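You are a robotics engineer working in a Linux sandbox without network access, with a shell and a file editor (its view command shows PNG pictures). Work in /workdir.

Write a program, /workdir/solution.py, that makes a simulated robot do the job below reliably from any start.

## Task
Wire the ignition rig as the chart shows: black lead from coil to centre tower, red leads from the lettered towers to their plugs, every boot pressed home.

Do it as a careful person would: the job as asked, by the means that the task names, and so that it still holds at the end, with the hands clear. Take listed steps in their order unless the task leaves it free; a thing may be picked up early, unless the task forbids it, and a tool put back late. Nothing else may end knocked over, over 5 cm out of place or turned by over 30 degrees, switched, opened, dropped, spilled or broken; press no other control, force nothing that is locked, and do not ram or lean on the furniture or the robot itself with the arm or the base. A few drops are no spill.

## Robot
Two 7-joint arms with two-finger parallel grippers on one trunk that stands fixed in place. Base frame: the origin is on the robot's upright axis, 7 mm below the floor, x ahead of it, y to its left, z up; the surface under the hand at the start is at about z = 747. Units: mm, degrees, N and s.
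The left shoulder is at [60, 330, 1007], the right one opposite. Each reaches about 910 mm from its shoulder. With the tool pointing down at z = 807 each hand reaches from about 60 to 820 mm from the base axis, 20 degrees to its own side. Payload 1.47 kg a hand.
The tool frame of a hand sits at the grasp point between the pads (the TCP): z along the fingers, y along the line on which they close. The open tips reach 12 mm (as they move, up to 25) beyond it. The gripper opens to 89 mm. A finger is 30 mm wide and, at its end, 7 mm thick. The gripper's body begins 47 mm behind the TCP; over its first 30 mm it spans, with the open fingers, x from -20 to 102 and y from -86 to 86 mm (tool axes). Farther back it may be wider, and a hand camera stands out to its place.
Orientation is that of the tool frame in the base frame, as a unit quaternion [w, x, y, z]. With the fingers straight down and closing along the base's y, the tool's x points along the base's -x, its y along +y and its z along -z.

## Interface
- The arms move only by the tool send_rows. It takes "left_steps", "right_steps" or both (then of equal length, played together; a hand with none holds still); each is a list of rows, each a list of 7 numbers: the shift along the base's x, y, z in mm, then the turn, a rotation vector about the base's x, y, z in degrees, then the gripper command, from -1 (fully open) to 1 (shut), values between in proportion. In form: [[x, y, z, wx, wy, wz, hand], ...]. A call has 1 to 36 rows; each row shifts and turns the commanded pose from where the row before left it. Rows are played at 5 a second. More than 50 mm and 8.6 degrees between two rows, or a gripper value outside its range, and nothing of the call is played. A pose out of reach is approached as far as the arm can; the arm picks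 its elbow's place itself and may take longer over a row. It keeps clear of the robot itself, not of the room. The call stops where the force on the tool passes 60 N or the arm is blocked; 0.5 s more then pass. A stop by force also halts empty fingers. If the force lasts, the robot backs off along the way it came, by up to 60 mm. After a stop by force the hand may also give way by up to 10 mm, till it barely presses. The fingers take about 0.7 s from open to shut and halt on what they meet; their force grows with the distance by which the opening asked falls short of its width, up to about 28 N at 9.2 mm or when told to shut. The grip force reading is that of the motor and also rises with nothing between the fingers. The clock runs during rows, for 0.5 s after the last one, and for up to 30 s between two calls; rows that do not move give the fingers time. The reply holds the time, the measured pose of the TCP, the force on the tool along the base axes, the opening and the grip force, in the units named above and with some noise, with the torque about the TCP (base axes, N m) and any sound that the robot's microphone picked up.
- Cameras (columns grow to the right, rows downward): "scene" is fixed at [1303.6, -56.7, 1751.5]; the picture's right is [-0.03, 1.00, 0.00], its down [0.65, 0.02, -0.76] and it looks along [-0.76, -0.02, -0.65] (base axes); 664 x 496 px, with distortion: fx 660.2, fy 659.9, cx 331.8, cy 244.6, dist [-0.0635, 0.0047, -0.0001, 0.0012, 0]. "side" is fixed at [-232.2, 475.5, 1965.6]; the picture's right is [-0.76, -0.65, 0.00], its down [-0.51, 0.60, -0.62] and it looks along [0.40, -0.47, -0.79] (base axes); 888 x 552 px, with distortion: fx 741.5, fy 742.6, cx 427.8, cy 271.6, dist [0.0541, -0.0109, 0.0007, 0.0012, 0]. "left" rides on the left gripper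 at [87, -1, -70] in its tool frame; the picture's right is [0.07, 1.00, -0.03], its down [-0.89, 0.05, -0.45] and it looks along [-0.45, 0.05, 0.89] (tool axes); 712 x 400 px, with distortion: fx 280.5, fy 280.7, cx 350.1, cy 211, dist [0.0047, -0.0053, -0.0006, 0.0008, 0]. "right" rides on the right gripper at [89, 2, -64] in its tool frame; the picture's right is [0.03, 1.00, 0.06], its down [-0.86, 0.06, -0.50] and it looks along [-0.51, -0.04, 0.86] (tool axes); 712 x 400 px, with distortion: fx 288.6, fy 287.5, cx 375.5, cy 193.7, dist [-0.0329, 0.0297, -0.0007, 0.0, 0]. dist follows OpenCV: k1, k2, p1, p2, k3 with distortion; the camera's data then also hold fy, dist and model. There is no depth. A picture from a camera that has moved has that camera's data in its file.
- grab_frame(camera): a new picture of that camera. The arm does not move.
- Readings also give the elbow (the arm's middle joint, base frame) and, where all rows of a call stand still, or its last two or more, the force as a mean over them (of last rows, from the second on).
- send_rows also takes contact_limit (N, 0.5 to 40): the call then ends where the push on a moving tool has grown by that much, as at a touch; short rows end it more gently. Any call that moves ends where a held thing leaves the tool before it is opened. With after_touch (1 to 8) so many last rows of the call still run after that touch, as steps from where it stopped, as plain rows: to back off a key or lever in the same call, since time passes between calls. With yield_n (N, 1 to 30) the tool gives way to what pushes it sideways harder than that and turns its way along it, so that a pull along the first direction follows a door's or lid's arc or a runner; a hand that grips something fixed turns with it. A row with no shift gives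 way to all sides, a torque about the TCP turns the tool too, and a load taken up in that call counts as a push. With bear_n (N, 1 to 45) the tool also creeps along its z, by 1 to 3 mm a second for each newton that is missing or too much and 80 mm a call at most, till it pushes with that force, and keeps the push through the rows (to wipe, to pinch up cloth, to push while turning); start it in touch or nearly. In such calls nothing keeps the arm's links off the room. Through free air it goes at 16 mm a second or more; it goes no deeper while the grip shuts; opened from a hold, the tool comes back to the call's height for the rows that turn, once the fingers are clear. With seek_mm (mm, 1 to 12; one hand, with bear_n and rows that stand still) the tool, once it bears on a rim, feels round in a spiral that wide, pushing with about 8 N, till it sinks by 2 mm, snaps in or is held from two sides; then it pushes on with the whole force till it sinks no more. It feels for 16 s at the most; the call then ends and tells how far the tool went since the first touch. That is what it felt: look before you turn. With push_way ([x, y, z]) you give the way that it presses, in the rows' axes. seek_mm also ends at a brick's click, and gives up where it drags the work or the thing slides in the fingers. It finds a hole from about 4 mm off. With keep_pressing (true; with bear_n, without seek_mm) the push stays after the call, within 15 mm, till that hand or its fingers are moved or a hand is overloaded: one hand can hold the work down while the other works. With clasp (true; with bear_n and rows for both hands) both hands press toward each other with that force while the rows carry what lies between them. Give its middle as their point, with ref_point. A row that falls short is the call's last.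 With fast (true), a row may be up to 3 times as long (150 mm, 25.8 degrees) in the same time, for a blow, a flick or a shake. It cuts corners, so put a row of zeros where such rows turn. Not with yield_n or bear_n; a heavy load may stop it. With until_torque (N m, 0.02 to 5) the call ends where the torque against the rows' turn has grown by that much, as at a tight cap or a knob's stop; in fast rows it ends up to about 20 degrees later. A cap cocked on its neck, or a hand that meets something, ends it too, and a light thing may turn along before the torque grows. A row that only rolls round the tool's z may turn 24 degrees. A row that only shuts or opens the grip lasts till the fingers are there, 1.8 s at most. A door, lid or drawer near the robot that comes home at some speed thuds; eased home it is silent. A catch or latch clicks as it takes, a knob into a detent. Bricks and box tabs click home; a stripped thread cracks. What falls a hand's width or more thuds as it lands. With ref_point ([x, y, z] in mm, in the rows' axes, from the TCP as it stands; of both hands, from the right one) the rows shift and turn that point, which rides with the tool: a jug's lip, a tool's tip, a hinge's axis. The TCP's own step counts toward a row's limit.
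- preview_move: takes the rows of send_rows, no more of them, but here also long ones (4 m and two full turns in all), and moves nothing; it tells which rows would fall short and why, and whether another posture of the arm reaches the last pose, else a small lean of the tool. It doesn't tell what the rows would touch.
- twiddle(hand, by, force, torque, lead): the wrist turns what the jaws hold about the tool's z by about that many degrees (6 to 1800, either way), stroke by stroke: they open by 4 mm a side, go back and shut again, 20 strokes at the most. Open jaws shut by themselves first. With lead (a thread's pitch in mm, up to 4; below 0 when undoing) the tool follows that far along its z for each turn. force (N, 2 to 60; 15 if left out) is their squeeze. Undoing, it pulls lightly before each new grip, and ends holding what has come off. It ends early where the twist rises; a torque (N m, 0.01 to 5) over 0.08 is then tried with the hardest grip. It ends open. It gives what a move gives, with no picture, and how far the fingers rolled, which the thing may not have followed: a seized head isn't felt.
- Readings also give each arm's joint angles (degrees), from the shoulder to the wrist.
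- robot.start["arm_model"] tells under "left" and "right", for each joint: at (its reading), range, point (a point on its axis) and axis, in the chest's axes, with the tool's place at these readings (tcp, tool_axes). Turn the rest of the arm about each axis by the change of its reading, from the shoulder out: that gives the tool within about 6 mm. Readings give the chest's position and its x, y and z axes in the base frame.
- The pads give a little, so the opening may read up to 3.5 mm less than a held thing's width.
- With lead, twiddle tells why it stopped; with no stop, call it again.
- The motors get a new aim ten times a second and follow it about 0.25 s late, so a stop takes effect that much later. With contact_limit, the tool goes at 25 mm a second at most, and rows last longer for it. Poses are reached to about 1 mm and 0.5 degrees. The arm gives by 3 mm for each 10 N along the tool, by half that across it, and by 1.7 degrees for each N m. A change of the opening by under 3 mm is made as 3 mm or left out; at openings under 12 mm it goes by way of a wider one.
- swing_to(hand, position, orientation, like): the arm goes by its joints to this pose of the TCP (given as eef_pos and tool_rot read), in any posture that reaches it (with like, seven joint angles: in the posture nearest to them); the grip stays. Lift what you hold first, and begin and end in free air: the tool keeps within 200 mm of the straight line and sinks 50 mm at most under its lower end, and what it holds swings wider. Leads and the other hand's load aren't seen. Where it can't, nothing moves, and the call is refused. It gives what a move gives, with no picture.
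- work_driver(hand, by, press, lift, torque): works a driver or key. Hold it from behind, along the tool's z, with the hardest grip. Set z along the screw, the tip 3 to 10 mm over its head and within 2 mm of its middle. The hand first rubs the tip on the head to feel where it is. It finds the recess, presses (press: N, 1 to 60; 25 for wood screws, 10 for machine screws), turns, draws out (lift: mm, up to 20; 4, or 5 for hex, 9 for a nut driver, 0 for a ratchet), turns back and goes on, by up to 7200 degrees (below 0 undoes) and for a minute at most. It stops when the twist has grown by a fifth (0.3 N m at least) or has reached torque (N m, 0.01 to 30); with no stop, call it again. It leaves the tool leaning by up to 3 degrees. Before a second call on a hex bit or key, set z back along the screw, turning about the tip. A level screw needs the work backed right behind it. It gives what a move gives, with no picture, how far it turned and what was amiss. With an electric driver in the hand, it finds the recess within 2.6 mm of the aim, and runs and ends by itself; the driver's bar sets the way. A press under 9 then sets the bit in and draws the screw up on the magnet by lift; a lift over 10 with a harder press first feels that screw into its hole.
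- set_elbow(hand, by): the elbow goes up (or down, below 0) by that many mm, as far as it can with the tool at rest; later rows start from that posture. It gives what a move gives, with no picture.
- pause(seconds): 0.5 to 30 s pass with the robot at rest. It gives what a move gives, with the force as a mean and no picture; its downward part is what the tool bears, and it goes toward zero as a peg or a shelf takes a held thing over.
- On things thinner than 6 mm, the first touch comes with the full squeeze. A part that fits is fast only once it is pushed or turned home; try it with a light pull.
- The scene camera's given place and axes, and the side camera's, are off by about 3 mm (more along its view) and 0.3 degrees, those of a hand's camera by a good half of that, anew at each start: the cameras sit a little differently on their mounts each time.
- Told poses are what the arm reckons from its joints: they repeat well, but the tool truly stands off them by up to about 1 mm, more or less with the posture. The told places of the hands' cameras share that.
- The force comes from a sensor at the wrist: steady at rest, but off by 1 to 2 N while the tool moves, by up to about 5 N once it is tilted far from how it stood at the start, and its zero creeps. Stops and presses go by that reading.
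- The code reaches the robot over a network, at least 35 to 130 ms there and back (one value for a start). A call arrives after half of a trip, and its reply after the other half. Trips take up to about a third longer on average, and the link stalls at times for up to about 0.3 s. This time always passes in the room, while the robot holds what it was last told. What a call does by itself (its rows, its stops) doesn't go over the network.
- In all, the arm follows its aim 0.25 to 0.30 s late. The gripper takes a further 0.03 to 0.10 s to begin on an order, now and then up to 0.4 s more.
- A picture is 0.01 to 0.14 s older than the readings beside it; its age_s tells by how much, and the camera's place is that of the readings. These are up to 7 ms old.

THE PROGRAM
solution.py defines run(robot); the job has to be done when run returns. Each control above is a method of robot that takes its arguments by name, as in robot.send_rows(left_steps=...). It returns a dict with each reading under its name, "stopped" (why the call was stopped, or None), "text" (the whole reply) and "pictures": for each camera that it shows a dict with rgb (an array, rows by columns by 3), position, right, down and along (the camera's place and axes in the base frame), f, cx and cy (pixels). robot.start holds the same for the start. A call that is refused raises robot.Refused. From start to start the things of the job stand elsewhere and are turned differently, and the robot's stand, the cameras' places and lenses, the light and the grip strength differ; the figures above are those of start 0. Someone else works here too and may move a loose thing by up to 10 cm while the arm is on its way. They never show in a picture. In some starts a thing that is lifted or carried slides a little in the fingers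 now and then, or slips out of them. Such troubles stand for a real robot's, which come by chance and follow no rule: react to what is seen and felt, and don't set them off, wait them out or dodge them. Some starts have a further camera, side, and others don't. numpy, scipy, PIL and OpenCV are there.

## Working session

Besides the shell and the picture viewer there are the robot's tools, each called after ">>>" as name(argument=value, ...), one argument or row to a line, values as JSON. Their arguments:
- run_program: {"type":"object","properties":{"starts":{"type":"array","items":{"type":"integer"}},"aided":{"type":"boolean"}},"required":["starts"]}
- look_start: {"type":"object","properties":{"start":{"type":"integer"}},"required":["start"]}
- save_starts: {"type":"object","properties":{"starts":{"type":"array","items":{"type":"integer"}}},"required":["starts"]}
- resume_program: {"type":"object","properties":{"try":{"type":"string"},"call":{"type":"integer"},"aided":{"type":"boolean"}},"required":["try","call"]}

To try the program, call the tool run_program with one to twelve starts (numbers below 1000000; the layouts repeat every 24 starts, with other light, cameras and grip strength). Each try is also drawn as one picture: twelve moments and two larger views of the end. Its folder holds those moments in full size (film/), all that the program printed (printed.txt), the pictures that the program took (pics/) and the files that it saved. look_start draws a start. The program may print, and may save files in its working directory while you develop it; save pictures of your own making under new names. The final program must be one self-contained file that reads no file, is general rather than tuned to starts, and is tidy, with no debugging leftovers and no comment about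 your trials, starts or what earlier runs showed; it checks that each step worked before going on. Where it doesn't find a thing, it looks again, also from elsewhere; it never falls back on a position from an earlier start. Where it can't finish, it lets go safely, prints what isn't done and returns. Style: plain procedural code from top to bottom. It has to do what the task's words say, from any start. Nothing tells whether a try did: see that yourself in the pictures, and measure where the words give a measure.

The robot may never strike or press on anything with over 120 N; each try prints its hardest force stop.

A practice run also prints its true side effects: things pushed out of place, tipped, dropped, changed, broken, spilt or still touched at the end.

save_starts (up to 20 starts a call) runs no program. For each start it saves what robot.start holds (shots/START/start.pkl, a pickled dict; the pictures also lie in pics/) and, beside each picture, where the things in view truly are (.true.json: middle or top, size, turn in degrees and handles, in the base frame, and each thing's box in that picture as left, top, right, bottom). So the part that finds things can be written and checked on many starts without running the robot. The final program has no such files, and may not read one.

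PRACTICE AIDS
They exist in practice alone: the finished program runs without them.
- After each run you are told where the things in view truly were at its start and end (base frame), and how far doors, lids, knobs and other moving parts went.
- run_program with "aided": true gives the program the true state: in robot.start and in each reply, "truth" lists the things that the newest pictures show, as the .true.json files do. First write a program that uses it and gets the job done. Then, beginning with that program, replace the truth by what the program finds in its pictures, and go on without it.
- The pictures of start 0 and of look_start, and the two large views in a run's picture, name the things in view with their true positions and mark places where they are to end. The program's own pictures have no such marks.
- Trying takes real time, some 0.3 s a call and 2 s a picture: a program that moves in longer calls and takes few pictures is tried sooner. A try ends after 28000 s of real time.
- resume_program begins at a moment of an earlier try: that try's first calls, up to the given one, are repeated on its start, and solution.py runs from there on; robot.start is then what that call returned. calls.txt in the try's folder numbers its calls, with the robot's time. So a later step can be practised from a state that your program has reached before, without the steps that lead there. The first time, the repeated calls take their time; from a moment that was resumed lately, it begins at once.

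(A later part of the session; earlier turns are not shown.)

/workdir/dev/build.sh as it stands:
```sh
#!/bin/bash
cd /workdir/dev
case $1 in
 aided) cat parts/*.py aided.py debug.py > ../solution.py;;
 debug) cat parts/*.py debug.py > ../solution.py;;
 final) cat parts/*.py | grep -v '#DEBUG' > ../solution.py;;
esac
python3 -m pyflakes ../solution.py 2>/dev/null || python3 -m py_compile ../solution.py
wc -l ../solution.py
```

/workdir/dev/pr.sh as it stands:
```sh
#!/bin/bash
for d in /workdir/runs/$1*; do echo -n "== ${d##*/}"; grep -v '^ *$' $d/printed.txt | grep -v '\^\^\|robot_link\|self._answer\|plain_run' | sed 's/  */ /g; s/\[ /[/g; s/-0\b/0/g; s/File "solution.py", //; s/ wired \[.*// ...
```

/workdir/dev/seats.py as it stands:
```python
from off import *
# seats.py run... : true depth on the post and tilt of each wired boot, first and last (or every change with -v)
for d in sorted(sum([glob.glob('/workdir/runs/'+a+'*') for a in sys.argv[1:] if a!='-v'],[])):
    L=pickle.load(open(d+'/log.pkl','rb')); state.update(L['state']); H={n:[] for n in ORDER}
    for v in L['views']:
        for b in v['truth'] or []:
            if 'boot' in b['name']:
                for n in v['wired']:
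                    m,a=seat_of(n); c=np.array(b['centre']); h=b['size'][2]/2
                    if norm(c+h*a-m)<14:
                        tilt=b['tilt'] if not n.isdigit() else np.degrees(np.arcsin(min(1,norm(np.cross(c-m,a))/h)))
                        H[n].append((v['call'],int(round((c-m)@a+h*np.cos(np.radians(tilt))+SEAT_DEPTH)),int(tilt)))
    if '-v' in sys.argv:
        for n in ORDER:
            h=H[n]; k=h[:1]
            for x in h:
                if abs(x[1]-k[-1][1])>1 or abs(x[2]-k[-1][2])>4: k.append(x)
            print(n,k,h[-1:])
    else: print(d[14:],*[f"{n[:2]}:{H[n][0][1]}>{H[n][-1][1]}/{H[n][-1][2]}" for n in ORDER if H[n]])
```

```bash
cd /workdir/dev; r=$(ls ../runs | grep start9602 | tail -1 | cut -c1-3); ./pr.sh $r x 220; python3 seats.py $r | sed 's/[0-9]*>//g'
```

```text
== 030_start9602 rig [620 18 733 -3] 0.49 101 chart [1 3 4 2] 85 bl 0.92 0.88 0.00 
97 centre r45 c1 [-162 -104 69] s0.93 m2 e4 sh0 w17(0,5,-3) w16(1,-1,3) d9 18N@0 ! w16(-1,3,0) d4 18N@2 ! 
172 1 r85 c26 [-302 -350 8] s0.86 m3 e3 sh7 sh0 sh0 w17(-1,1,-1) w16(0,-1,0) d9 16N@1 ! 
378 C l45 c6 [-258 125 9] s0.86 m1 e1 sh-1 w16(0,2,-5) w16(1,-1,4) d9 18N@1 ! 1>none 
434 B l45 c8 [-219 158 9] s0.86 m1 e1 sh0 w17(0,0,-1) w17(0,-2,4) d10 16N@1 ! 1>none 
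490 A r85 c24 ASIDE249 [-311 -159 17] sh-1 w6(208,109,-38)Looking again: the lead has to be laid aside first.
584 A l45 c2 [-210 242 9] s0.86 m2 e2 sh0 w17(1,-1,0) w17(0,0,1) d9 16N@1 !Every boot is home.
END clock 947.5 cpu 149
== 030_start9603 rig [549 -48 741 -5] 0.66 96 chart [1 3 4 2] 85 bl 0.91 0.88 0.50 
214 2 r70 c22 [-215 -267 7] s0.77 m1 e1 sh9 sh3 sh11 sh0 sh-1 w16(0,0,0) w17(0,0,0) d10 14N@1 ! 
380 C r45 c7 [-284 121 9] s0.87 m2 e3 sh4 sh-1 sh0 w16(-3,1,-2) w17(0,-1,0) d10 12N@1 ! 
442 B l45 c11 [-248 183 8] s0.56 m3 e2 sh4 sh0 sh0 w16(-1,1,-3) REFUSED left [51 -6 -15 134 10 45 136] [50 4 0 140 62 -17 134] [487 21 918] : it found no way there; nothing moved rows: None 1 [-53 -29 98 134 103 9 109] w
501 D l45 c4 [-139 252 9] s0.86 m2 e1 sh0 w17(0,0,-2) REFUSED left [40 -7 -4 138 -1 35 134] [55 1 0 145 53 -17 142] [440 -13 918] : it found no way there; nothing moved rows: None 1 [-40 -5 87 150 17 -15 175] w17(-2,0,0)
549 A l45 c2 [-201 253 10] s0.86 m1 e1 sh0 w18(-1,2,-4) w18(-1,-2,2) d10 15N@2 !Every boot is home.
END clock 902.1 cpu 144
== 030_start9604 rig [699 22 746 -6] 0.64 91 chart [1 3 4 2] 84 bl 0.86 0.82 0.00 
165 1 r85 c-9 [-314 -452 9] s0.88 m2 e2 sh1 w18(-1,-1,-2) w18(-1,-3,3) d10 10N@0 ! 
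301 4 r85 c19 [-262 -274 7] s0.87 m2 e3 sh0 w18(-1,-2,-2) w18(-1,-3,3) d10 14N@0 ! 1>none 
358 C r45 c4 [-291 109 11] s0.87 m2 e2 sh2 w18(-1,-2,-1) w18(-2,0,-4) d10 8N@0 ! 1>none 
413 B l55 c7 [-163 185 9] s0.87 m2 e2 sh0 w18(-2,-1,-1) w18(-2,-2,2) d9 11N@0 ! 1>none 
469 A r70 c24 ASIDE249 [-311 -131 16] sh0 w6(206,128,-44)Looking again: the lead has to be laid aside first.
563 A l45 c2 [-261 236 12] s0.87 m1 e2 sh0 w20(-1,-1,-3) w20(-2,-2,0) d9 10N@0 !Every boot is home.
END clock 926.1 cpu 152
== 030_start9605 rig [617 9 734 4] 0.67 92 chart [1 3 4 2] 85 bl 0.93 0.89 0.00 
100 centre r45 c1 [-287 -60 42] s0.93 m4 e1 sh-1 w18(2,2,-4) w18(0,0,-2) d4 20N@0 ! w18(1,1,-2) d2 d2 d-4 d-4 d1 13N@-3 ! 
334 4 r85 c32 [-302 -467 7] s0.77 m2 e1 sh1 w18(1,-1,0) w18(1,-1,0) d10 11N@1 ! 4>none 
381 C l85 c19 ASIDE99 [-179 9 8] sh1 w6(92,-8,8)Looking again: the lead has to be laid aside first.
518 D l45 c5 [-198 237 10] s0.87 m2 e1 sh0 w18(-1,0,-2) REFUSED left [38 -5 -7 136 3 37 133] [48 7 0 138 61 -18 137] [502 26 911] : it found no way there; nothing moved rows: None 1 [-58 -34 100 133 105 12 110] w18(-2,-1
566 A l45 c2 [-153 260 11] s0.86 m2 e1 sh0 w19(0,0,-1) w19(-1,-1,0) d10 9N@1 !Every boot is home.
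END clock 928.1 cpu 153
== 030_start9608 rig [663 38 741 4] 0.66 95 chart [1 3 4 2] 86 bl 0.88 0.65 0.00 
442 D r45 c5 [-162 248 8] s0.87 m3 e1 sh4 sh0 sh0 w18(-1,0,-1) w18(-1,-2,3) d11 5N@2 ! 
505 A l45 c2 [-107 303 9] s0.88 m2 e1 sh1 w18(-1,1,-5) w18(-2,0,-2) d11 5N@1 !Every boot is home.
END clock 858.6 cpu 140
== 030_start9611 rig [597 51 747 1] 0.58 92 chart [1 3 4 2] 87 bl 0.92 0.91 0.57 
72 coil l45 c2 [-56 261 10] s0.92 m3 e4 sh0 w18(0,2,-2) bl 0.92 0.38 0.36 
95 centre r45 c1 [-214 -90 43] s0.94 m2 e4 sh0 w18(2,2,-3) w18(0,3,0) d6 18N@0 ! w18(2,1,-2) d1 d4 21N@-4 ! 
174 1 r85 c-9 [-247 -369 9] s0.88 m2 e2 sh0 w18(0,0,-1) w18(0,-1,0) d8 18N@0 ! 
318 4 r85 c19 [-157 -517 6] s0.87 m4 e2 sh0 w18(0,0,-1) w18(1,0,0) d8 19N@-1 ! 1>none 
369 C l45 c5 [-178 95 11] s0.65 m1 e2 sh2 w18(-1,-1,-1) w18(-2,-1,0) d10 18N@2 ! 1>none 
420 B l45 c9 [-236 163 11] s0.87 m1 e2 sh0 w19(-1,0,-1) REFUSED left [36 -8 -9 135 1 45 137] [35 0 0 147 44 -15 147] [525 113 924] : it found no way there; nothing moved rows: None 1 [-43 -3 74 149 21 -14 168] w19(2,-2,3
474 A r70 c24 ASIDE249 [-315 -138 14] sh0 w6(202,130,-43)Looking again: the lead has to be laid aside first.
 1>none 
507 A r70 c24 ASIDE249 [-313 -90 14] sh0 w6(198,131,-51)Looking again: the lead has to be laid aside first.
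539 D l45 c6 [-119 258 10] s0.65 m3 e3 sh12 sh0 sh0 w18(-1,4,-5) w18(-3,4,-3) d1 d8 24N@4 ! 
604 A l45 c2 [-86 238 11] s0.87 m1 e1 sh0 w18(0,-1,-1) w18(-1,-2,2) d7 18N@1 !Every boot is home.
END clock 1019.0 cpu 168
== 030_start9613 rig [583 20 745 -7] 0.66 103 chart [1 3 4 2] 86 bl 0.89 0.85 0.00 
98 centre r45 c1 [-176 -88 42] s0.91 m1 e4 sh0 w19(1,3,-4) w18(-1,-1,1) d9 12N@0 ! w19(1,2,-4) d3 11N@-2 ! 
167 1 r85 c-10 [-366 -221 -1] s0.81 m1 e3 sh0 w19(-1,2,-5) w19(41,-69,-88) d5 11N@0 ! 
217 2 r85 c-6 [-93 -349 10] s0.87 m2 e2 sh0 w18(-1,2,-4) w18(0,2,-5) d10 12N@0 ! 
309 4 r70 c27 [-229 -436 8] s0.86 m2 e1 sh0 w18(-1,0,-2) w18(0,-1,0) d10 19N@1 ! 1>none 
530 A l55 c3 [-94 155 9] s0.81 m2 e2 sh0 w18(-1,1,-2) w18(-1,0,-1) d7 18N@1 !Every boot is home.
END clock 881.0 cpu 144
== 030_start9616 rig [696 60 734 12] 0.57 89 chart [1 3 4 2] 85 bl 0.86 0.85 0.50 
93 centre r45 c1 [-171 -90 44] s0.91 m2 e3 sh-1 w19(1,2,-1) w18(0,-4,1) d7 17N@0 ! w19(0,2,0) d4 19N@-1 ! 
168 1 r85 c-1 [-93 -310 8] s0.87 m2 e1 sh0 w18(-1,-1,-1) w18(0,-2,3) d9 19N@0 ! 
426 B l45 c10 [-213 173 12] s0.79 m2 e1 sh3 sh0 sh2 w18(-1,1,-3) w18(-2,-1,-2) d7 18N@1 ! 
549 A l45 c2 [-157 246 11] s0.88 m1 e1 sh0 w19(0,0,-2) w18(0,-3,2) d7 19N@0 !Every boot is home.
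END clock 900.9 cpu 144
== 030_start9618 rig [697 39 736 -4] 0.57 100 chart [1 3 4 2] 85 bl 0.85 0.54 0.00 
75 coil l45 c3 [-128 156 8] s0.88 m4 e4 sh1 w17(0,3,-7) bl 0.91 0.34 0.31 
172 1 r85 c7 [-69 -313 7] s0.86 m1 e3 sh3 sh4 sh4 sh4 sh3Looking again: the fingers caught no single lead.
264 2 r85 c5 [-70 -303 8] s0.88 m3 e1 sh1 w16(0,0,-1)Looking again: the grip is too shallow to press with.
506 B l55 c9 [-161 192 8] s0.78 m1 e1 sh5 sh0 sh1 w16(-8,-1,2) w16(-8,0,0) d13 15N@8 Looking again: the boot did not snap home.
578 B l85 c15 ASIDE0 [-284 157 7] s0.84 m0 e3 sh0 w15(-1,0,-1)Looking again: the lead has to be laid aside first.
668 D r45 c5 [-242 185 8] s0.83 m1 e3 sh5 sh-1 sh0 w16(-1,-1,0) w16(-1,-2,3) d10 14N@2 ! 
734 A l45 c2 [-191 238 12] s0.87 m0 e1 sh0 w17(0,-1,-2) w17(15,36,2) d9 15N@1 !Every boot is home.
END clock 1228.9 cpu 208
== 030_start9620 rig [695 48 740 10] 0.63 83 chart [1 3 4 2] 84 bl 0.85 0.77 0.00 
70 coil l55 c11 [-80 94 10] s0.88 m2 e3 sh1 w19(2,0,0)Looking again: the grip is too shallow to press with.
 bl 0.91 0.86 0.00 
372 C l85 c17 ASIDE0 [-268 131 11] s0.56 m2 e2 sh16 sh0 sh0 w18(-2,0,-1)Looking again: the lead has to be laid aside first.
573 A l45 c3 [-117 265 10] s0.87 m2 e2 sh0 w19(0,-1,0) w18(-1,-2,4) d10 10N@1 !Every boot is home.
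END clock 950.9 cpu 171
== 030_start9622 rig [592 137 731 1] 0.61 95 chart [1 3 4 2] 88 bl 0.91 0.88 0.00 
99 centre r45 c1 [-195 -89 42] s0.92 m1 e3 sh0 w18(2,2,-2) w18(1,-1,1) d5 13N@0 ! w18(2,1,0) d4 12N@-1 ! 
374 C l45 c6 [-273 134 9] s0.70 m3 e3 sh4 sh1 sh0 w18(-1,1,-3) w18(-1,2,-5) d8 14N@3 ! 
552 A l45 c2 [-263 282 9] s0.84 m2 e2 sh1 w18(-1,2,-5) !! 566 swing_to left stopped (left hand): the held thing left the tool; the commanded pose thudLooking again: the left arm was stopped: stopped (left hand): the held
590 A l45 c11 [-253 291 9] s0.82 m1 e2 sh0 w18(-1,0,-2) w18(-1,0,0) d10 13N@2 !Every boot is home.
END clock 979.8 cpu 152
== 030_start9646 rig [592 137 731 1] 0.54 99 chart [1 3 4 2] 87 bl 0.91 0.90 0.00 
94 centre r45 c1 [-202 -89 44] s0.93 m2 e2 sh-1 w18(1,1,-1) w18(1,-1,1) d5 10N@0 ! w18(1,-1,3) d4 13N@-1 ! 
166 1 r85 c-11 [-248 -338 8] s0.87 m2 e1 sh0 w18(0,0,0) w18(-1,0,0) d8 14N@-1 ! 
530 A l45 c4 [-299 189 8] s0.87 m3 e1 sh0 w19(-1,0,-1) w19(-1,0,0) d10 10N@2 !Every boot is home.
END clock 848.0 cpu 138
030_start9602 co:15/1 ce:15/4 1:14/0 2:15/5 3:15/5 4:15/6 C:15/2 B:15/2 D:15/1 A:15/1
030_start9603 co:15/0 ce:15/1 1:13/4 2:14/4 3:14/4 4:14/1 C:14/6 B:15/2 D:15/0 A:15/0
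030_start9604 co:12/2 ce:11/7 1:11/9 2:13/1 3:14/2 4:13/3 C:12/6 B:12/3 D:13/1 A:13/0
030_start9605 co:13/1 ce:13/1 1:14/3 2:15/2 3:14/2 4:15/4 C:14/2 B:14/2 D:14/1 A:14/0
030_start9608 co:14/1 ce:14/4 1:13/4 2:13/4 3:13/3 4:13/2 C:14/7 B:14/3 D:15/1 A:15/1
030_start9611 co:13/1 ce:13/2 1:14/3 2:14/4 3:14/1 4:14/4 C:13/2 B:13/4 D:13/2 A:13/0
030_start9613 co:14/1 ce:14/1 1:13/1 2:13/2 3:14/2 4:14/3 C:14/5 B:15/2 D:15/1 A:15/1
030_start9616 co:13/0 ce:13/1 1:14/3 2:14/2 3:15/3 4:15/3 C:13/5 B:13/3 D:14/0 A:14/1
030_start9618 co:15/2 ce:15/3 1:15/1 2:14/1 3:15/2 4:14/2 C:14/6 B:15/2 D:15/1 A:15/0
030_start9620 co:14/3 ce:13/3 1:14/1 2:14/3 3:14/1 4:15/1 C:14/3 B:14/2 D:14/0 A:14/1
030_start9622 co:15/0 ce:14/0 1:13/3 2:13/3 3:14/3 4:14/4 C:15/4 B:15/2 D:15/0 A:15/0
030_start9646 co:15/0 ce:14/2 1:13/2 2:13/3 3:14/2 4:14/3 C:14/7 B:15/1 D:15/2 A:15/0
```

```bash
cd /workdir/dev; ./build.sh final; wc -l ../solution.py; awk 'length>120' ../solution.py | head; grep -n -i "debug\|truth\|pickle\|open(" ../solution.py | head -20; python -c "import ast;ast.parse(open('/workdir/solution.py').read())"
```

```text
1364 ../solution.py
1364 ../solution.py
```

```bash
cd /workdir; sed -n 1,480p solution.py
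```

```text
"""Wire the ignition rig: black lead first, then the red leads' plug ends, then their tower ends.

Lengths are in mm, angles in degrees, forces in N. The rig's frame has its origin on the table under the
centre tower, u pointing away from the robot, v to the left and z up.
"""
import itertools

import cv2
import numpy as np
from scipy.optimize import least_squares, linear_sum_assignment
from scipy.spatial import cKDTree
from scipy.spatial.transform import Rotation

HANDS = ("left", "right")
SIDE = {"left": 1, "right": -1}
OTHER = {"left": "right", "right": "left"}
AHEAD, LEFTWARD, UP = np.eye(3)

# The rig's own dimensions: the front of its bench, each terminal's tip, and the marks by which it is located.
TABLE_EDGE = -328
PLUG_V = [-125.0 - 55.0 * k for k in range(4)]
TERMINALS = {"coil": (0, 125, 128), "centre": (0, 0, 136),
             "A": (-25, 25, 124), "B": (25, 25, 124), "C": (25, -25, 124), "D": (-25, -25, 124),
             **{str(k + 1): (-25, v, 52) for k, v in enumerate(PLUG_V)}}
CAP_LABELS = {"A": (-10.7, 31.8), "B": (10.7, 31.8), "C": (10.7, -31.8), "D": (-10.7, -31.8)}
MARKS = ([((u, v, 101.7), (10, 9)) for u, v in CAP_LABELS.values()]
         + [((32, v, 90), (17, 13)) for v in PLUG_V]
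         + [((-16, v, 52), (14, 13)) for v in PLUG_V])

# The chart's line "Red leads: A to _, B to _, C to _, D to _": its words and numbers in percent of its length.
CHART_LINE_HEIGHT, CHART_LEAN = 50, 25
CHART_WORDS = [(0, 10), (12, 26.5)] + [(30 + 18.5 * k + a, 30 + 18.5 * k + b) for k in range(4)
                                       for a, b in ((0, 3.8), (5.3, 9.9), (11.4, 14.5))]
CHART_NUMBERS = (43, 61.5, 80, 98.5)
NUMERALS = (((1, 8), (5, 10), (5, 0), (1, 0), (10, 0)),
            ((0, 8), (3, 10), (7, 10), (9, 8), (8, 5), (2, 2), (0, 0), (10, 0)),
            ((0, 8), (3, 10), (7, 10), (9, 8), (8, 6), (4, 5), (9, 4), (10, 2), (7, 0), (3, 0), (0, 2)),
            ((8, 0), (8, 10), (0, 2.5), (11, 2.5)))

# A boot's radius along its length, both in boot lengths; it runs on into the cable.
BOOT_PROFILE = np.array([(0.06, 0.2, 0.35, 0.5, 0.63, 0.76, 0.85, 0.95, 1.08, 1.22),
                         (0.19, 0.19, 0.19, 0.19, 0.19, 0.163, 0.132, 0.105, 0.078, 0.078)])
BOOT_LENGTH = 47
RED_CABLE = 472
TRACE_STEP = 10
CONTRAST = {"red": 1.6, "black": 3.0}

DECK_FRONT, DECK_TOP = 180, 760
NEAREST_EYE = 260
ATTEMPTS = 9
STRAIGHT_ELBOW, INWARD_SHOULDER = 23, 86
SEAT_DEPTH = 14
TAKE_OPENING = 26
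ORDER = ("coil", "centre", "1", "2", "3", "4", "C", "B", "D", "A")
COLOUR = {name: "red" if len(name) == 1 else "black" for name in ORDER}
APPROACH = {"coil": -60, "centre": 50, "A": -45, "B": -35, "C": 45, "D": -25}

state = {}


def require(condition, trouble):
    if not condition:
        raise RuntimeError(trouble)


# ---------------------------------------------------------------- geometry

def norm(v):
    return np.linalg.norm(v, axis=-1)


def unit(v):
    v = np.asarray(v, float)
    return v / np.maximum(norm(v)[..., None], 1e-9)


def across(v, axis):
    """The direction of v with its part along the axis taken out."""
    return unit(v - axis * np.sum(v * axis, -1, keepdims=True))


def turn(vector):
    return Rotation.from_rotvec(vector, degrees=True).as_matrix()


def turn_vector(matrix):
    return Rotation.from_matrix(matrix).as_rotvec(degrees=True)


def angle(a, b):
    return np.degrees(np.arccos(np.clip(np.sum(unit(a) * unit(b), -1), -1, 1)))


def grid(*ranges):
    return np.stack(np.meshgrid(*ranges, indexing="ij"), -1)


def from_rig(points, rig=None):
    rig = state["rig"] if rig is None else rig
    return np.asarray(points, float) @ turn(rig[3] * UP).T + rig[:3]


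def to_rig(points):
    return (points - state["rig"][:3]) @ turn(state["rig"][3] * UP)


def rig_direction(azimuth):
    return turn((state["rig"][3] + azimuth) * UP)[:, 0]


# ---------------------------------------------------------------- cameras

def lens(view, rays):
    """Pixels of rays given in the camera's axes; far outside the picture for rays it can't see."""
    depth = np.maximum(rays[..., 2], 1e-6)
    x, y = rays[..., 0] / depth, rays[..., 1] / depth
    k1, k2, p1, p2, k3 = view["dist"]
    r = np.minimum(x * x + y * y, 4.5)
    gain = 1 + r * (k1 + r * (k2 + r * k3))
    pixels = np.stack([view["f"] * (x * gain + 2 * p1 * x * y + p2 * (r + 2 * x * x)) + view["cx"],
                       view["fy"] * (y * gain + p1 * (r + 2 * y * y) + 2 * p2 * x * y) + view["cy"]], -1)
    unseen = (r >= 4.5) | (1 + r * (3 * k1 + r * (5 * k2 + r * 7 * k3)) < 0.2)
    return np.where(unseen[..., None], -1e4, pixels)


def project(view, points):
    return lens(view, (points - view["position"]) @ view["axes"].T)


def resample(image, pixels, outside=0):
    return cv2.remap(image, pixels.astype(np.float32), None, cv2.INTER_LINEAR, borderValue=outside)


def remounted(view, error):
    """The view with its camera moved and turned on the bracket."""
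    position, axes = view["told"]
    return {**view, "position": position + error[:3] @ axes, "axes": turn(error[3:]).T @ axes}


# ---------------------------------------------------------------- the arms' reach and room

def forward(hand, joints):
    """Tool positions, tool axes, joint places and joint axes for rows of joint angles."""
    model = state["model"][hand]
    axes, shift, places, directions = np.eye(3)[None], state["chest"] + 0 * joints[:, :3], [], []
    for point, axis, change in zip(np.array(model["point"]), unit(model["axis"]), (joints - model["at"]).T):
        places.append(axes @ point + shift)
        axes = axes @ turn(change[:, None] * axis)
        shift = places[-1] - axes @ point
        directions.append(axes @ axis)
    return (axes @ model["tcp"] + shift, axes @ np.transpose(model["tool_axes"]),
            np.stack(places, 1), np.stack(directions, 1))


def inverse(hand, positions, axes, seeds, rough=False):
    """Joint angles for these poses and their strain, infinite out of reach. Rough ones stay near the seeds."""
    low, high = np.transpose(state["model"][hand]["range"])
    low[3], high[0] = STRAIGHT_ELBOW, INWARD_SHOULDER
    weights, anchor = ([0.1, 0.1, 0.3, 0.3, 0.3, 0.3], 0.05) if rough else ([0.2, 0.2, 0.2, 1, 1, 1], 0)
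    joints, swivel = np.atleast_2d(seeds), 0.0005 * np.eye(7)[2]
    for _ in range(45):
        position, tool, places, directions = forward(hand, joints)
        error = np.c_[positions - position, turn_vector(axes @ tool.transpose(0, 2, 1))] * weights
        effect = np.dstack([np.radians(np.cross(directions, position[:, None] - places)), directions]) * weights
        excess = joints - np.clip(joints, low + 22, high - 22)
        pull = (effect @ error[..., None])[..., 0] - swivel * joints - 0.005 * excess - anchor * (joints - seeds)
        stiffness = (0.002 + anchor + swivel + 0.005 * (excess != 0))[:, None] * np.eye(7)
        step = np.linalg.solve(effect @ effect.transpose(0, 2, 1) + stiffness, pull[..., None])[..., 0]
        joints = np.clip(joints + step / np.maximum(1, abs(step).max(1, keepdims=True) / 20), low + 8, high - 8)
    strain = np.sum((joints[:, [2, 4]] / (45, 120)) ** 4, 1) + 2 * (joints[:, 5] < 10) + np.sum((excess / 10) ** 2, 1)
    return joints, np.where(norm(error) < 0.5, strain, np.inf)


def postures(hand, positions, axes):
    """Every way found to reach the poses: the pose's index, the joint angles and the strain."""
    wrists = ((0, 80, 0), (-40, 70, 130), (40, 70, -130), (80, 50, 70), (-80, 50, -70), (0, -30, 150), (0, -30, -150))
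    index = np.repeat(np.arange(len(positions)), len(wrists))
    seeds = np.tile([(20.0 * SIDE[hand], 10, 0, 100, *wrist) for wrist in wrists], (len(positions), 1))
    joints, strain = inverse(hand, positions[index], axes[index], seeds)
    good = np.flatnonzero(np.isfinite(strain))
    good = good[np.unique(np.c_[index, np.round(joints / 20)][good], axis=0, return_index=True)[1]]
    return index[good], joints[good], strain[good]


def hand_boxes(hand, opening):
    """The hand as boxes (lower and upper corner) in the tool frame, to be mirrored in y."""
    half = opening / 2
    end = np.sqrt(55 ** 2 - (half - 9) ** 2) - 30
    eye, camera_axes = state["camera"][hand]
    x, _, z = eye - 18 * camera_axes[2]
    return np.array([[(-15, half, end - 39), (15, half + 7, end)],
                     [(-9, half + 7, end - 42), (9, half + 14, end - 10)],
                     [(-14, half + 3, -50), (14, half + 19, end - 38)],
                     [(-11, 0 if opening < 30 else half, end - 80), (11, half + 36, end - 50)],
                     [(-9, half + 36, end - 90), (9, half + 53, end - 61)],
                     [(-24, 0, -90), (24, 50, -47)],
                     [(-56, 0, -125), (90, 16, -88)],
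                     [(x - 21, 0, z - 21), (x + 21, 21, z + 21)],
                     [(-38, 0, -200), (38, 48, -90)],
                     [(-50, 0, -295), (50, 50, -200)]], np.float32)


def box_corners(boxes):
    return np.where(np.array(list(itertools.product((0, 1), repeat=3)), bool), boxes[:, 1:], boxes[:, :1])


def clearance(hand, opening, positions, axes, balls):
    """For each pose, the least gap between the hand and the balls (x, y, z, radius)."""
    boxes, gaps = hand_boxes(hand, opening), []
    for position, tool in zip(positions, axes):
        local = ((balls[:, :3] - position) @ tool).astype(np.float32)
        local[:, 1] = abs(local[:, 1])
        near = np.all(abs(local - (30, 0, -135)) < np.add((130, 130, 200), balls[:, 3:]), 1)
        beyond = np.maximum(boxes[:, :1] - local[near], local[near] - boxes[:, 1:])
        gaps.append(np.min(norm(np.maximum(beyond, 0)) - balls[near, 3], initial=40))
    return np.array(gaps)


def table_clearance(hand, opening, positions, axes):
    """For each pose, the hand's least height over the table, the rig's plate or the robot's own deck."""
    corners = box_corners(hand_boxes(hand, opening)).reshape(-1, 3)
    corners = positions[:, None] + np.r_[corners, corners * (1, -1, 1)] @ axes.swapaxes(1, 2)
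    u, v, z = to_rig(corners).T
    heights = z - 6 * ((abs(u) < 67) & (v > -352) & (v < 187)) + 30 * (u < TABLE_EDGE - 8)
    return np.min(np.where(corners.T[0] < DECK_FRONT, corners.T[2] - DECK_TOP, heights), 0)


def rod(start, end, radius):
    """Balls that fill a rod."""
    points = np.linspace(start, end, int(norm(np.subtract(end, start)) / radius * 1.5) + 2)
    return np.c_[points, np.full(len(points), radius)]


def arm_balls(hand):
    places = forward(hand, reading(hand, "joint angles")[None])[2][0]
    position, axes = tool_pose(hand)
    eye, camera_axes = state["camera"][hand]
    links = [(places[0] - 270 * UP, places[0], 70), (places[0], places[2], 70), (places[2], places[3], 70),
             (places[3], places[4], 70), (places[4], position - 247 * axes[:, 2], 60)]
    parts = [((0, 0, -247), (0, 0, -85), 52), ((0, -50, -50), (0, 50, -50), 25), ((0, 0, -40), (0, 0, 5), 24),
             ((40, 0, -130), eye - 18 * camera_axes[2], 27)]
    return np.vstack([rod(*link) for link in links]
                     + [rod(position + axes @ start, position + axes @ end, radius) for start, end, radius in parts])


def rig_balls():
    """The rig, and the room behind it that the chart may take."""
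    parts = [rod((0, 125, 20), (0, 125, 82), 29), rod((31, -108, 73), (31, -306, 73), 20)]
    parts += [rod((u, 185, 3), (u, -350, 3), 3) for u in (-62, -50)]
    for rim in turn(np.arange(0, 360, 15)[:, None] * UP)[:, 0]:
        parts.append(rod(rim * 40 + 10 * UP, rim * 36 + 92 * UP, 11))
    for name, tip in TERMINALS.items():
        inward = AHEAD if name.isdigit() else -UP
        parts += [rod(tip + 3 * inward, tip + 15 * inward, 4), rod(tip + 20 * inward, tip + 35 * inward, 8)]
    parts += [rod((125 + z / 4, 0, z), (125 + z / 4, -480, z), 40) for z in range(20, 280, 40)]
    balls = np.vstack(parts)
    return np.c_[from_rig(balls[:, :3]), balls[:, 3]]


# ---------------------------------------------------------------- moving

def call(control, **arguments):
    reply = getattr(state["robot"], control)(**arguments)
    state["reading"] = reply
    state["heard"] += str(reply.get("heard", ""))
    return reply["stopped"]


def reading(hand, name):
    return np.array(state["reading"][f"{hand}_{name}"], float)


def tool_pose(hand):
    return reading(hand, "eef_pos"), Rotation.from_quat(np.roll(reading(hand, "tool_rot"), -1)).as_matrix()


def slide(hand, shift=(0, 0, 0), rotation=(0, 0, 0), pace=25.0, rest=0, **options):
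    """A straight move at up to pace mm a row, then rows of rest; gives why it was stopped, if it was."""
    count = int(np.clip(np.ceil(max(norm(shift) / pace, norm(rotation) / 7)), 1, 36 - rest))
    grip = [state["grip"][hand]]
    rows = [(np.r_[shift, rotation] / count).tolist() + grip] * count + [[0] * 6 + grip] * rest
    return call("send_rows", **{f"{hand}_steps": rows}, **options)


def slide_to(hand, position, axes, **options):
    here, tool = tool_pose(hand)
    return slide(hand, position - here, turn_vector(axes @ tool.T), **options)


def set_opening(hand, width):
    state["grip"][hand] = float(np.interp(width, (0, 21.5, 44.7, 88.7), (1, 0.5, 0, -1)))
    slide(hand)


def swing(hand, position, axes, joints):
    try:
        stopped = call("swing_to", hand=hand, position=position.tolist(), like=joints.tolist(),
                       orientation=np.roll(Rotation.from_matrix(axes).as_quat(), 1).tolist())
    except state["robot"].Refused:
        stopped = slide_to(hand, position, axes)
        if norm(tool_pose(hand)[0] - position) > 30:
            stopped = "it found no way"
    if stopped:
        raise RuntimeError(f"the {hand} arm was stopped: {stopped}")


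def travel(hand, position, axes, like, height=0):
    """Go to a pose in short swings: up to this height over the table, across, and down."""
    joints = inverse(hand, position, axes, like)[0][0]
    ends = np.array([reading(hand, "joint angles"), joints])
    places, tools = forward(hand, ends)[:2]
    raised = np.maximum(places, (-np.inf, -np.inf, state["rig"][2] + height))
    tops = inverse(hand, raised, tools, ends, rough=True)[0]
    hops = int(max(norm(raised[1] - raised[0]) / 220, abs(tops[1] - tops[0]).max() / 60)) + 1
    way = np.linspace(*tops, hops + 1)
    way = inverse(hand, np.linspace(*raised, hops + 1), forward(hand, way)[1], way, rough=True)[0]
    climbs = raised[:, 2] - places[:, 2] > 20
    for stop in way[1 - climbs[0]:hops + climbs[1]]:
        place, tool = forward(hand, stop[None])[:2]
        swing(hand, place[0], tool[0], stop)
    swing(hand, position, axes, joints)


def free_height():
    """The height at which an empty hand clears the rig and the leads that arch over it."""
    return 310 if state["wired"] else 200


def park(hand):
    position = np.array([330.0, SIDE[hand] * 490, 1070])
    if norm(position - reading(hand, "eef_pos")) > 20:
        axes = turn(SIDE[hand] * 30 * UP) @ turn(-12 * LEFTWARD) @ np.diag([1, -1, -1])
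        travel(hand, position, axes, np.array([0.0, 0, 0, 110, 0, 80, 0]), free_height())


# ---------------------------------------------------------------- looking

def fill_hull(mask, view, points, margin=0):
    local = (points - view["position"]) @ view["axes"].T
    local[:, 2] = np.maximum(local[:, 2], norm(local[:, :2]) / 1.9)
    pixels = lens(view, local)
    pixels = pixels[pixels[:, 0] > -1e3]
    if len(pixels) > 2:
        hull = cv2.convexHull(np.round(pixels).astype(np.int32))
        cv2.fillConvexPoly(mask, hull, 1)
        cv2.polylines(mask, [hull], True, 1, 2 * margin + 1)


def hidden_by_robot(view):
    """Where a hand camera's picture shows its own fingers or the other arm."""
    hand, mask = view["hand"], np.zeros(view["rgb"].shape[:2], np.uint8)
    position, axes = tool_pose(hand)
    for corners in box_corners(hand_boxes(hand, reading(hand, "grip_width"))[:6]):
        for mirror in (1, -1):
            fill_hull(mask, view, position + (corners * (1, mirror, 1)) @ axes.T, 9)
    globe = unit(grid(*[[-1, -0.4, 0.4, 1]] * 3).reshape(-1, 3))
    for ball in arm_balls(OTHER[hand]):
        if angle(ball[:3] - view["position"], view["axes"][2]) < 70:
            fill_hull(mask, view, ball[:3] + ball[3] * globe)
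    return mask


def grab(hand):
    reply = state["robot"].grab_frame(camera=hand)
    picture = reply["pictures"][hand]
    view = {key: picture[key] for key in ("rgb", "f", "cx", "cy")}
    view.update(hand=hand, fy=picture.get("fy", picture["f"]), dist=picture.get("dist", np.zeros(5)),
                told=(picture["position"], np.array([picture[key] for key in ("right", "down", "along")])))
    view = remounted(view, state["mount"][hand])
    view["hidden"] = hidden_by_robot(view)
    return view


def look(hand, eye, target, yaw=0):
    """Pictures (one, or none if the place is out of reach) of the target from about this place."""
    seat, camera_axes = state["camera"][hand]
    shoulder = state["chest"] + state["model"][hand]["point"][0]
    pulls, turns = grid(np.arange(0, 200, 35), np.arange(-45, 46, 15)).reshape(-1, 2).T
    eyes = eye + pulls[:, None] * across(shoulder - eye, UP)
    along = unit(target - eyes)
    down = across(-turn((yaw + turns)[:, None] * UP)[..., 0], along)
    axes = np.stack([np.cross(down, along), down, along], -1) @ camera_axes
    positions = eyes - axes @ seat
    index, joints, strain = postures(hand, positions, axes)
    costs = strain + (pulls / 25 + (turns / 20) ** 2)[index] + norm(joints - reading(hand, "joint angles")) / 100
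    costs += 1000 * (clearance(hand, 89, positions, axes, obstacles(hand))[index] < 25)
    if costs.min(initial=1000) >= 1000:
        return []
    best = costs.argmin()
    travel(hand, positions[index[best]], axes[index[best]], joints[best], free_height())
    if reading(hand, "grip_width") < 80:
        set_opening(hand, 89)
    return [grab(hand)]


# ---------------------------------------------------------------- finding the rig

def mark_template(index, pitch):
    """A mark's brightness seen from above: a letter's label, a plug's label with its dot, or a plug."""
    (u0, _, _), (half_u, half_v) = MARKS[index]
    fine = 4
    cells = [round(half / pitch) for half in (half_u, half_v)]
    u, v = np.moveaxis(grid(*[(np.arange((2 * n + 1) * fine) + 0.5) / fine - n - 0.5 for n in cells]) * pitch, -1, 0)
    if index < 4:
        shade = 1.0 * ((abs(u) < 7.3) & (abs(v) < 6.2)) - 0.35 * ((abs(u) < 4.5) & (abs(v) < 4))
    elif index < 8:
        u = u + u0
        shade = (0.3 * ((abs(u - 25) < 9.5) & (abs(v) < 9)) - 0.3 * ((abs(u - 25) < 6.5) & (abs(v) < 4.5))
                 - 0.6 * (np.hypot(u - 42, v) < 5.5))
    else:
        u = u + u0
        shade = np.maximum(1.0 * ((u > -19) & (abs(v) < np.where(u > -10, 7.7, 4.5))), 0.4 * ((u > -25) & (abs(v) < 3)))
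    shade = cv2.GaussianBlur(shade.astype(np.float32), (0, 0), 0.7 * fine / pitch)
    return cv2.resize(shade, None, fx=1 / fine, fy=1 / fine, interpolation=cv2.INTER_AREA)


def paleness(view):
    return view["rgb"][..., 1:].mean(-1, dtype=np.float32)


def search_rig(views):
    """The rig's rough place (x, y, table height, yaw) and how well its marks match there."""
    pitch, table = 1.5, state["rig"][2]
    plane = grid(np.arange(-300, 300, pitch), np.arange(-560, 330, pitch), [0.0])[:, :, 0]
    templates = [mark_template(i, pitch) for i in (0, 4, 8)]
    images = [paleness(view) for view in views]
    best = (-1, None)
    for yaw in range(-36, 37, 3):
        frame = np.array([600, 30, table, yaw], float)
        total = 0
        for kind, template in enumerate(templates):
            marks = [place for place, _ in MARKS[4 * kind:4 * kind + 4]]
            points = from_rig(plane + marks[0][2] * UP, frame)
            rows, columns = np.array(template.shape) // 2
            matches = [cv2.matchTemplate(resample(image, project(view, points)), template, cv2.TM_CCOEFF_NORMED)
                       for view, image in zip(views, images)]
            match = np.mean([cv2.dilate(np.maximum(m, 0) ** 2, np.ones((7, 7))) for m in matches], 0)
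            match = np.pad(cv2.GaussianBlur(match, (0, 0), 2), ((rows, rows), (columns, columns)))
            for u, v, _ in marks:
                total = total + np.roll(match, (-round(u / pitch), -round(v / pitch)), (0, 1)) / len(MARKS)
        if total.max() > best[0]:
            best = (total.max(), np.r_[from_rig(plane.reshape(-1, 3)[total.argmax()], frame), yaw])
    return best[1], best[0]


def sight_marks(view, rig, reach):
    """Indices and pixels of the marks that a view shows within reach of where they are expected."""
    pitch, image, indices, pixels = 0.5, paleness(view), [], []
    for index, (place, halves) in enumerate(MARKS):
        centre, axes = from_rig(place, rig), turn(rig[3] * UP).T[:2]
        sight = unit(view["position"] - centre)
        if index >= 8:
            axes[1] = unit(np.cross(sight, axes[0]))
        points = centre + grid(*[np.arange(-half - reach, half + reach + 0.1, pitch) for half in halves]) @ axes
        window = project(view, points)
        inner = round(reach / pitch)
        hidden = resample(view["hidden"], window, 1)[inner:-inner, inner:-inner]
        if hidden.any() or sight @ np.cross(*axes) < (0.85 if index >= 8 else 0.55):
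            continue
        match = cv2.matchTemplate(resample(image, window), mark_template(index, pitch), cv2.TM_CCOEFF_NORMED)
        match = cv2.resize(match, None, fx=5, fy=5, interpolation=cv2.INTER_LANCZOS4)
        shift = (np.array(np.unravel_index(match.argmax(), match.shape)) - 2) / 5 * pitch - reach
        if match.max() > 0.6 and abs(shift).max() < reach - 0.5:
            indices.append(index)
            pixels.append(project(view, centre + shift @ axes))
    return indices, np.reshape(pixels, (-1, 2))


def fit_rig(views, rig):
    """Refine the rig's place together with both cameras' seats; gives the number of marks that agree."""
    places = np.array([place for place, _ in MARKS], float)
    spread = np.tile([1.7, 1.7, 2.5, 0.2, 0.2, 0.2], 2)
    values = np.r_[rig, state["mount"]["left"], state["mount"]["right"]]

    def seated(values):
        mounts = dict(zip(HANDS, values[4:].reshape(2, 6)))
        return [remounted(view, mounts[view["hand"]]) for view in views]

    def misses(values):
        return np.concatenate([project(view, from_rig(places[indices], values[:4])) - pixels
```

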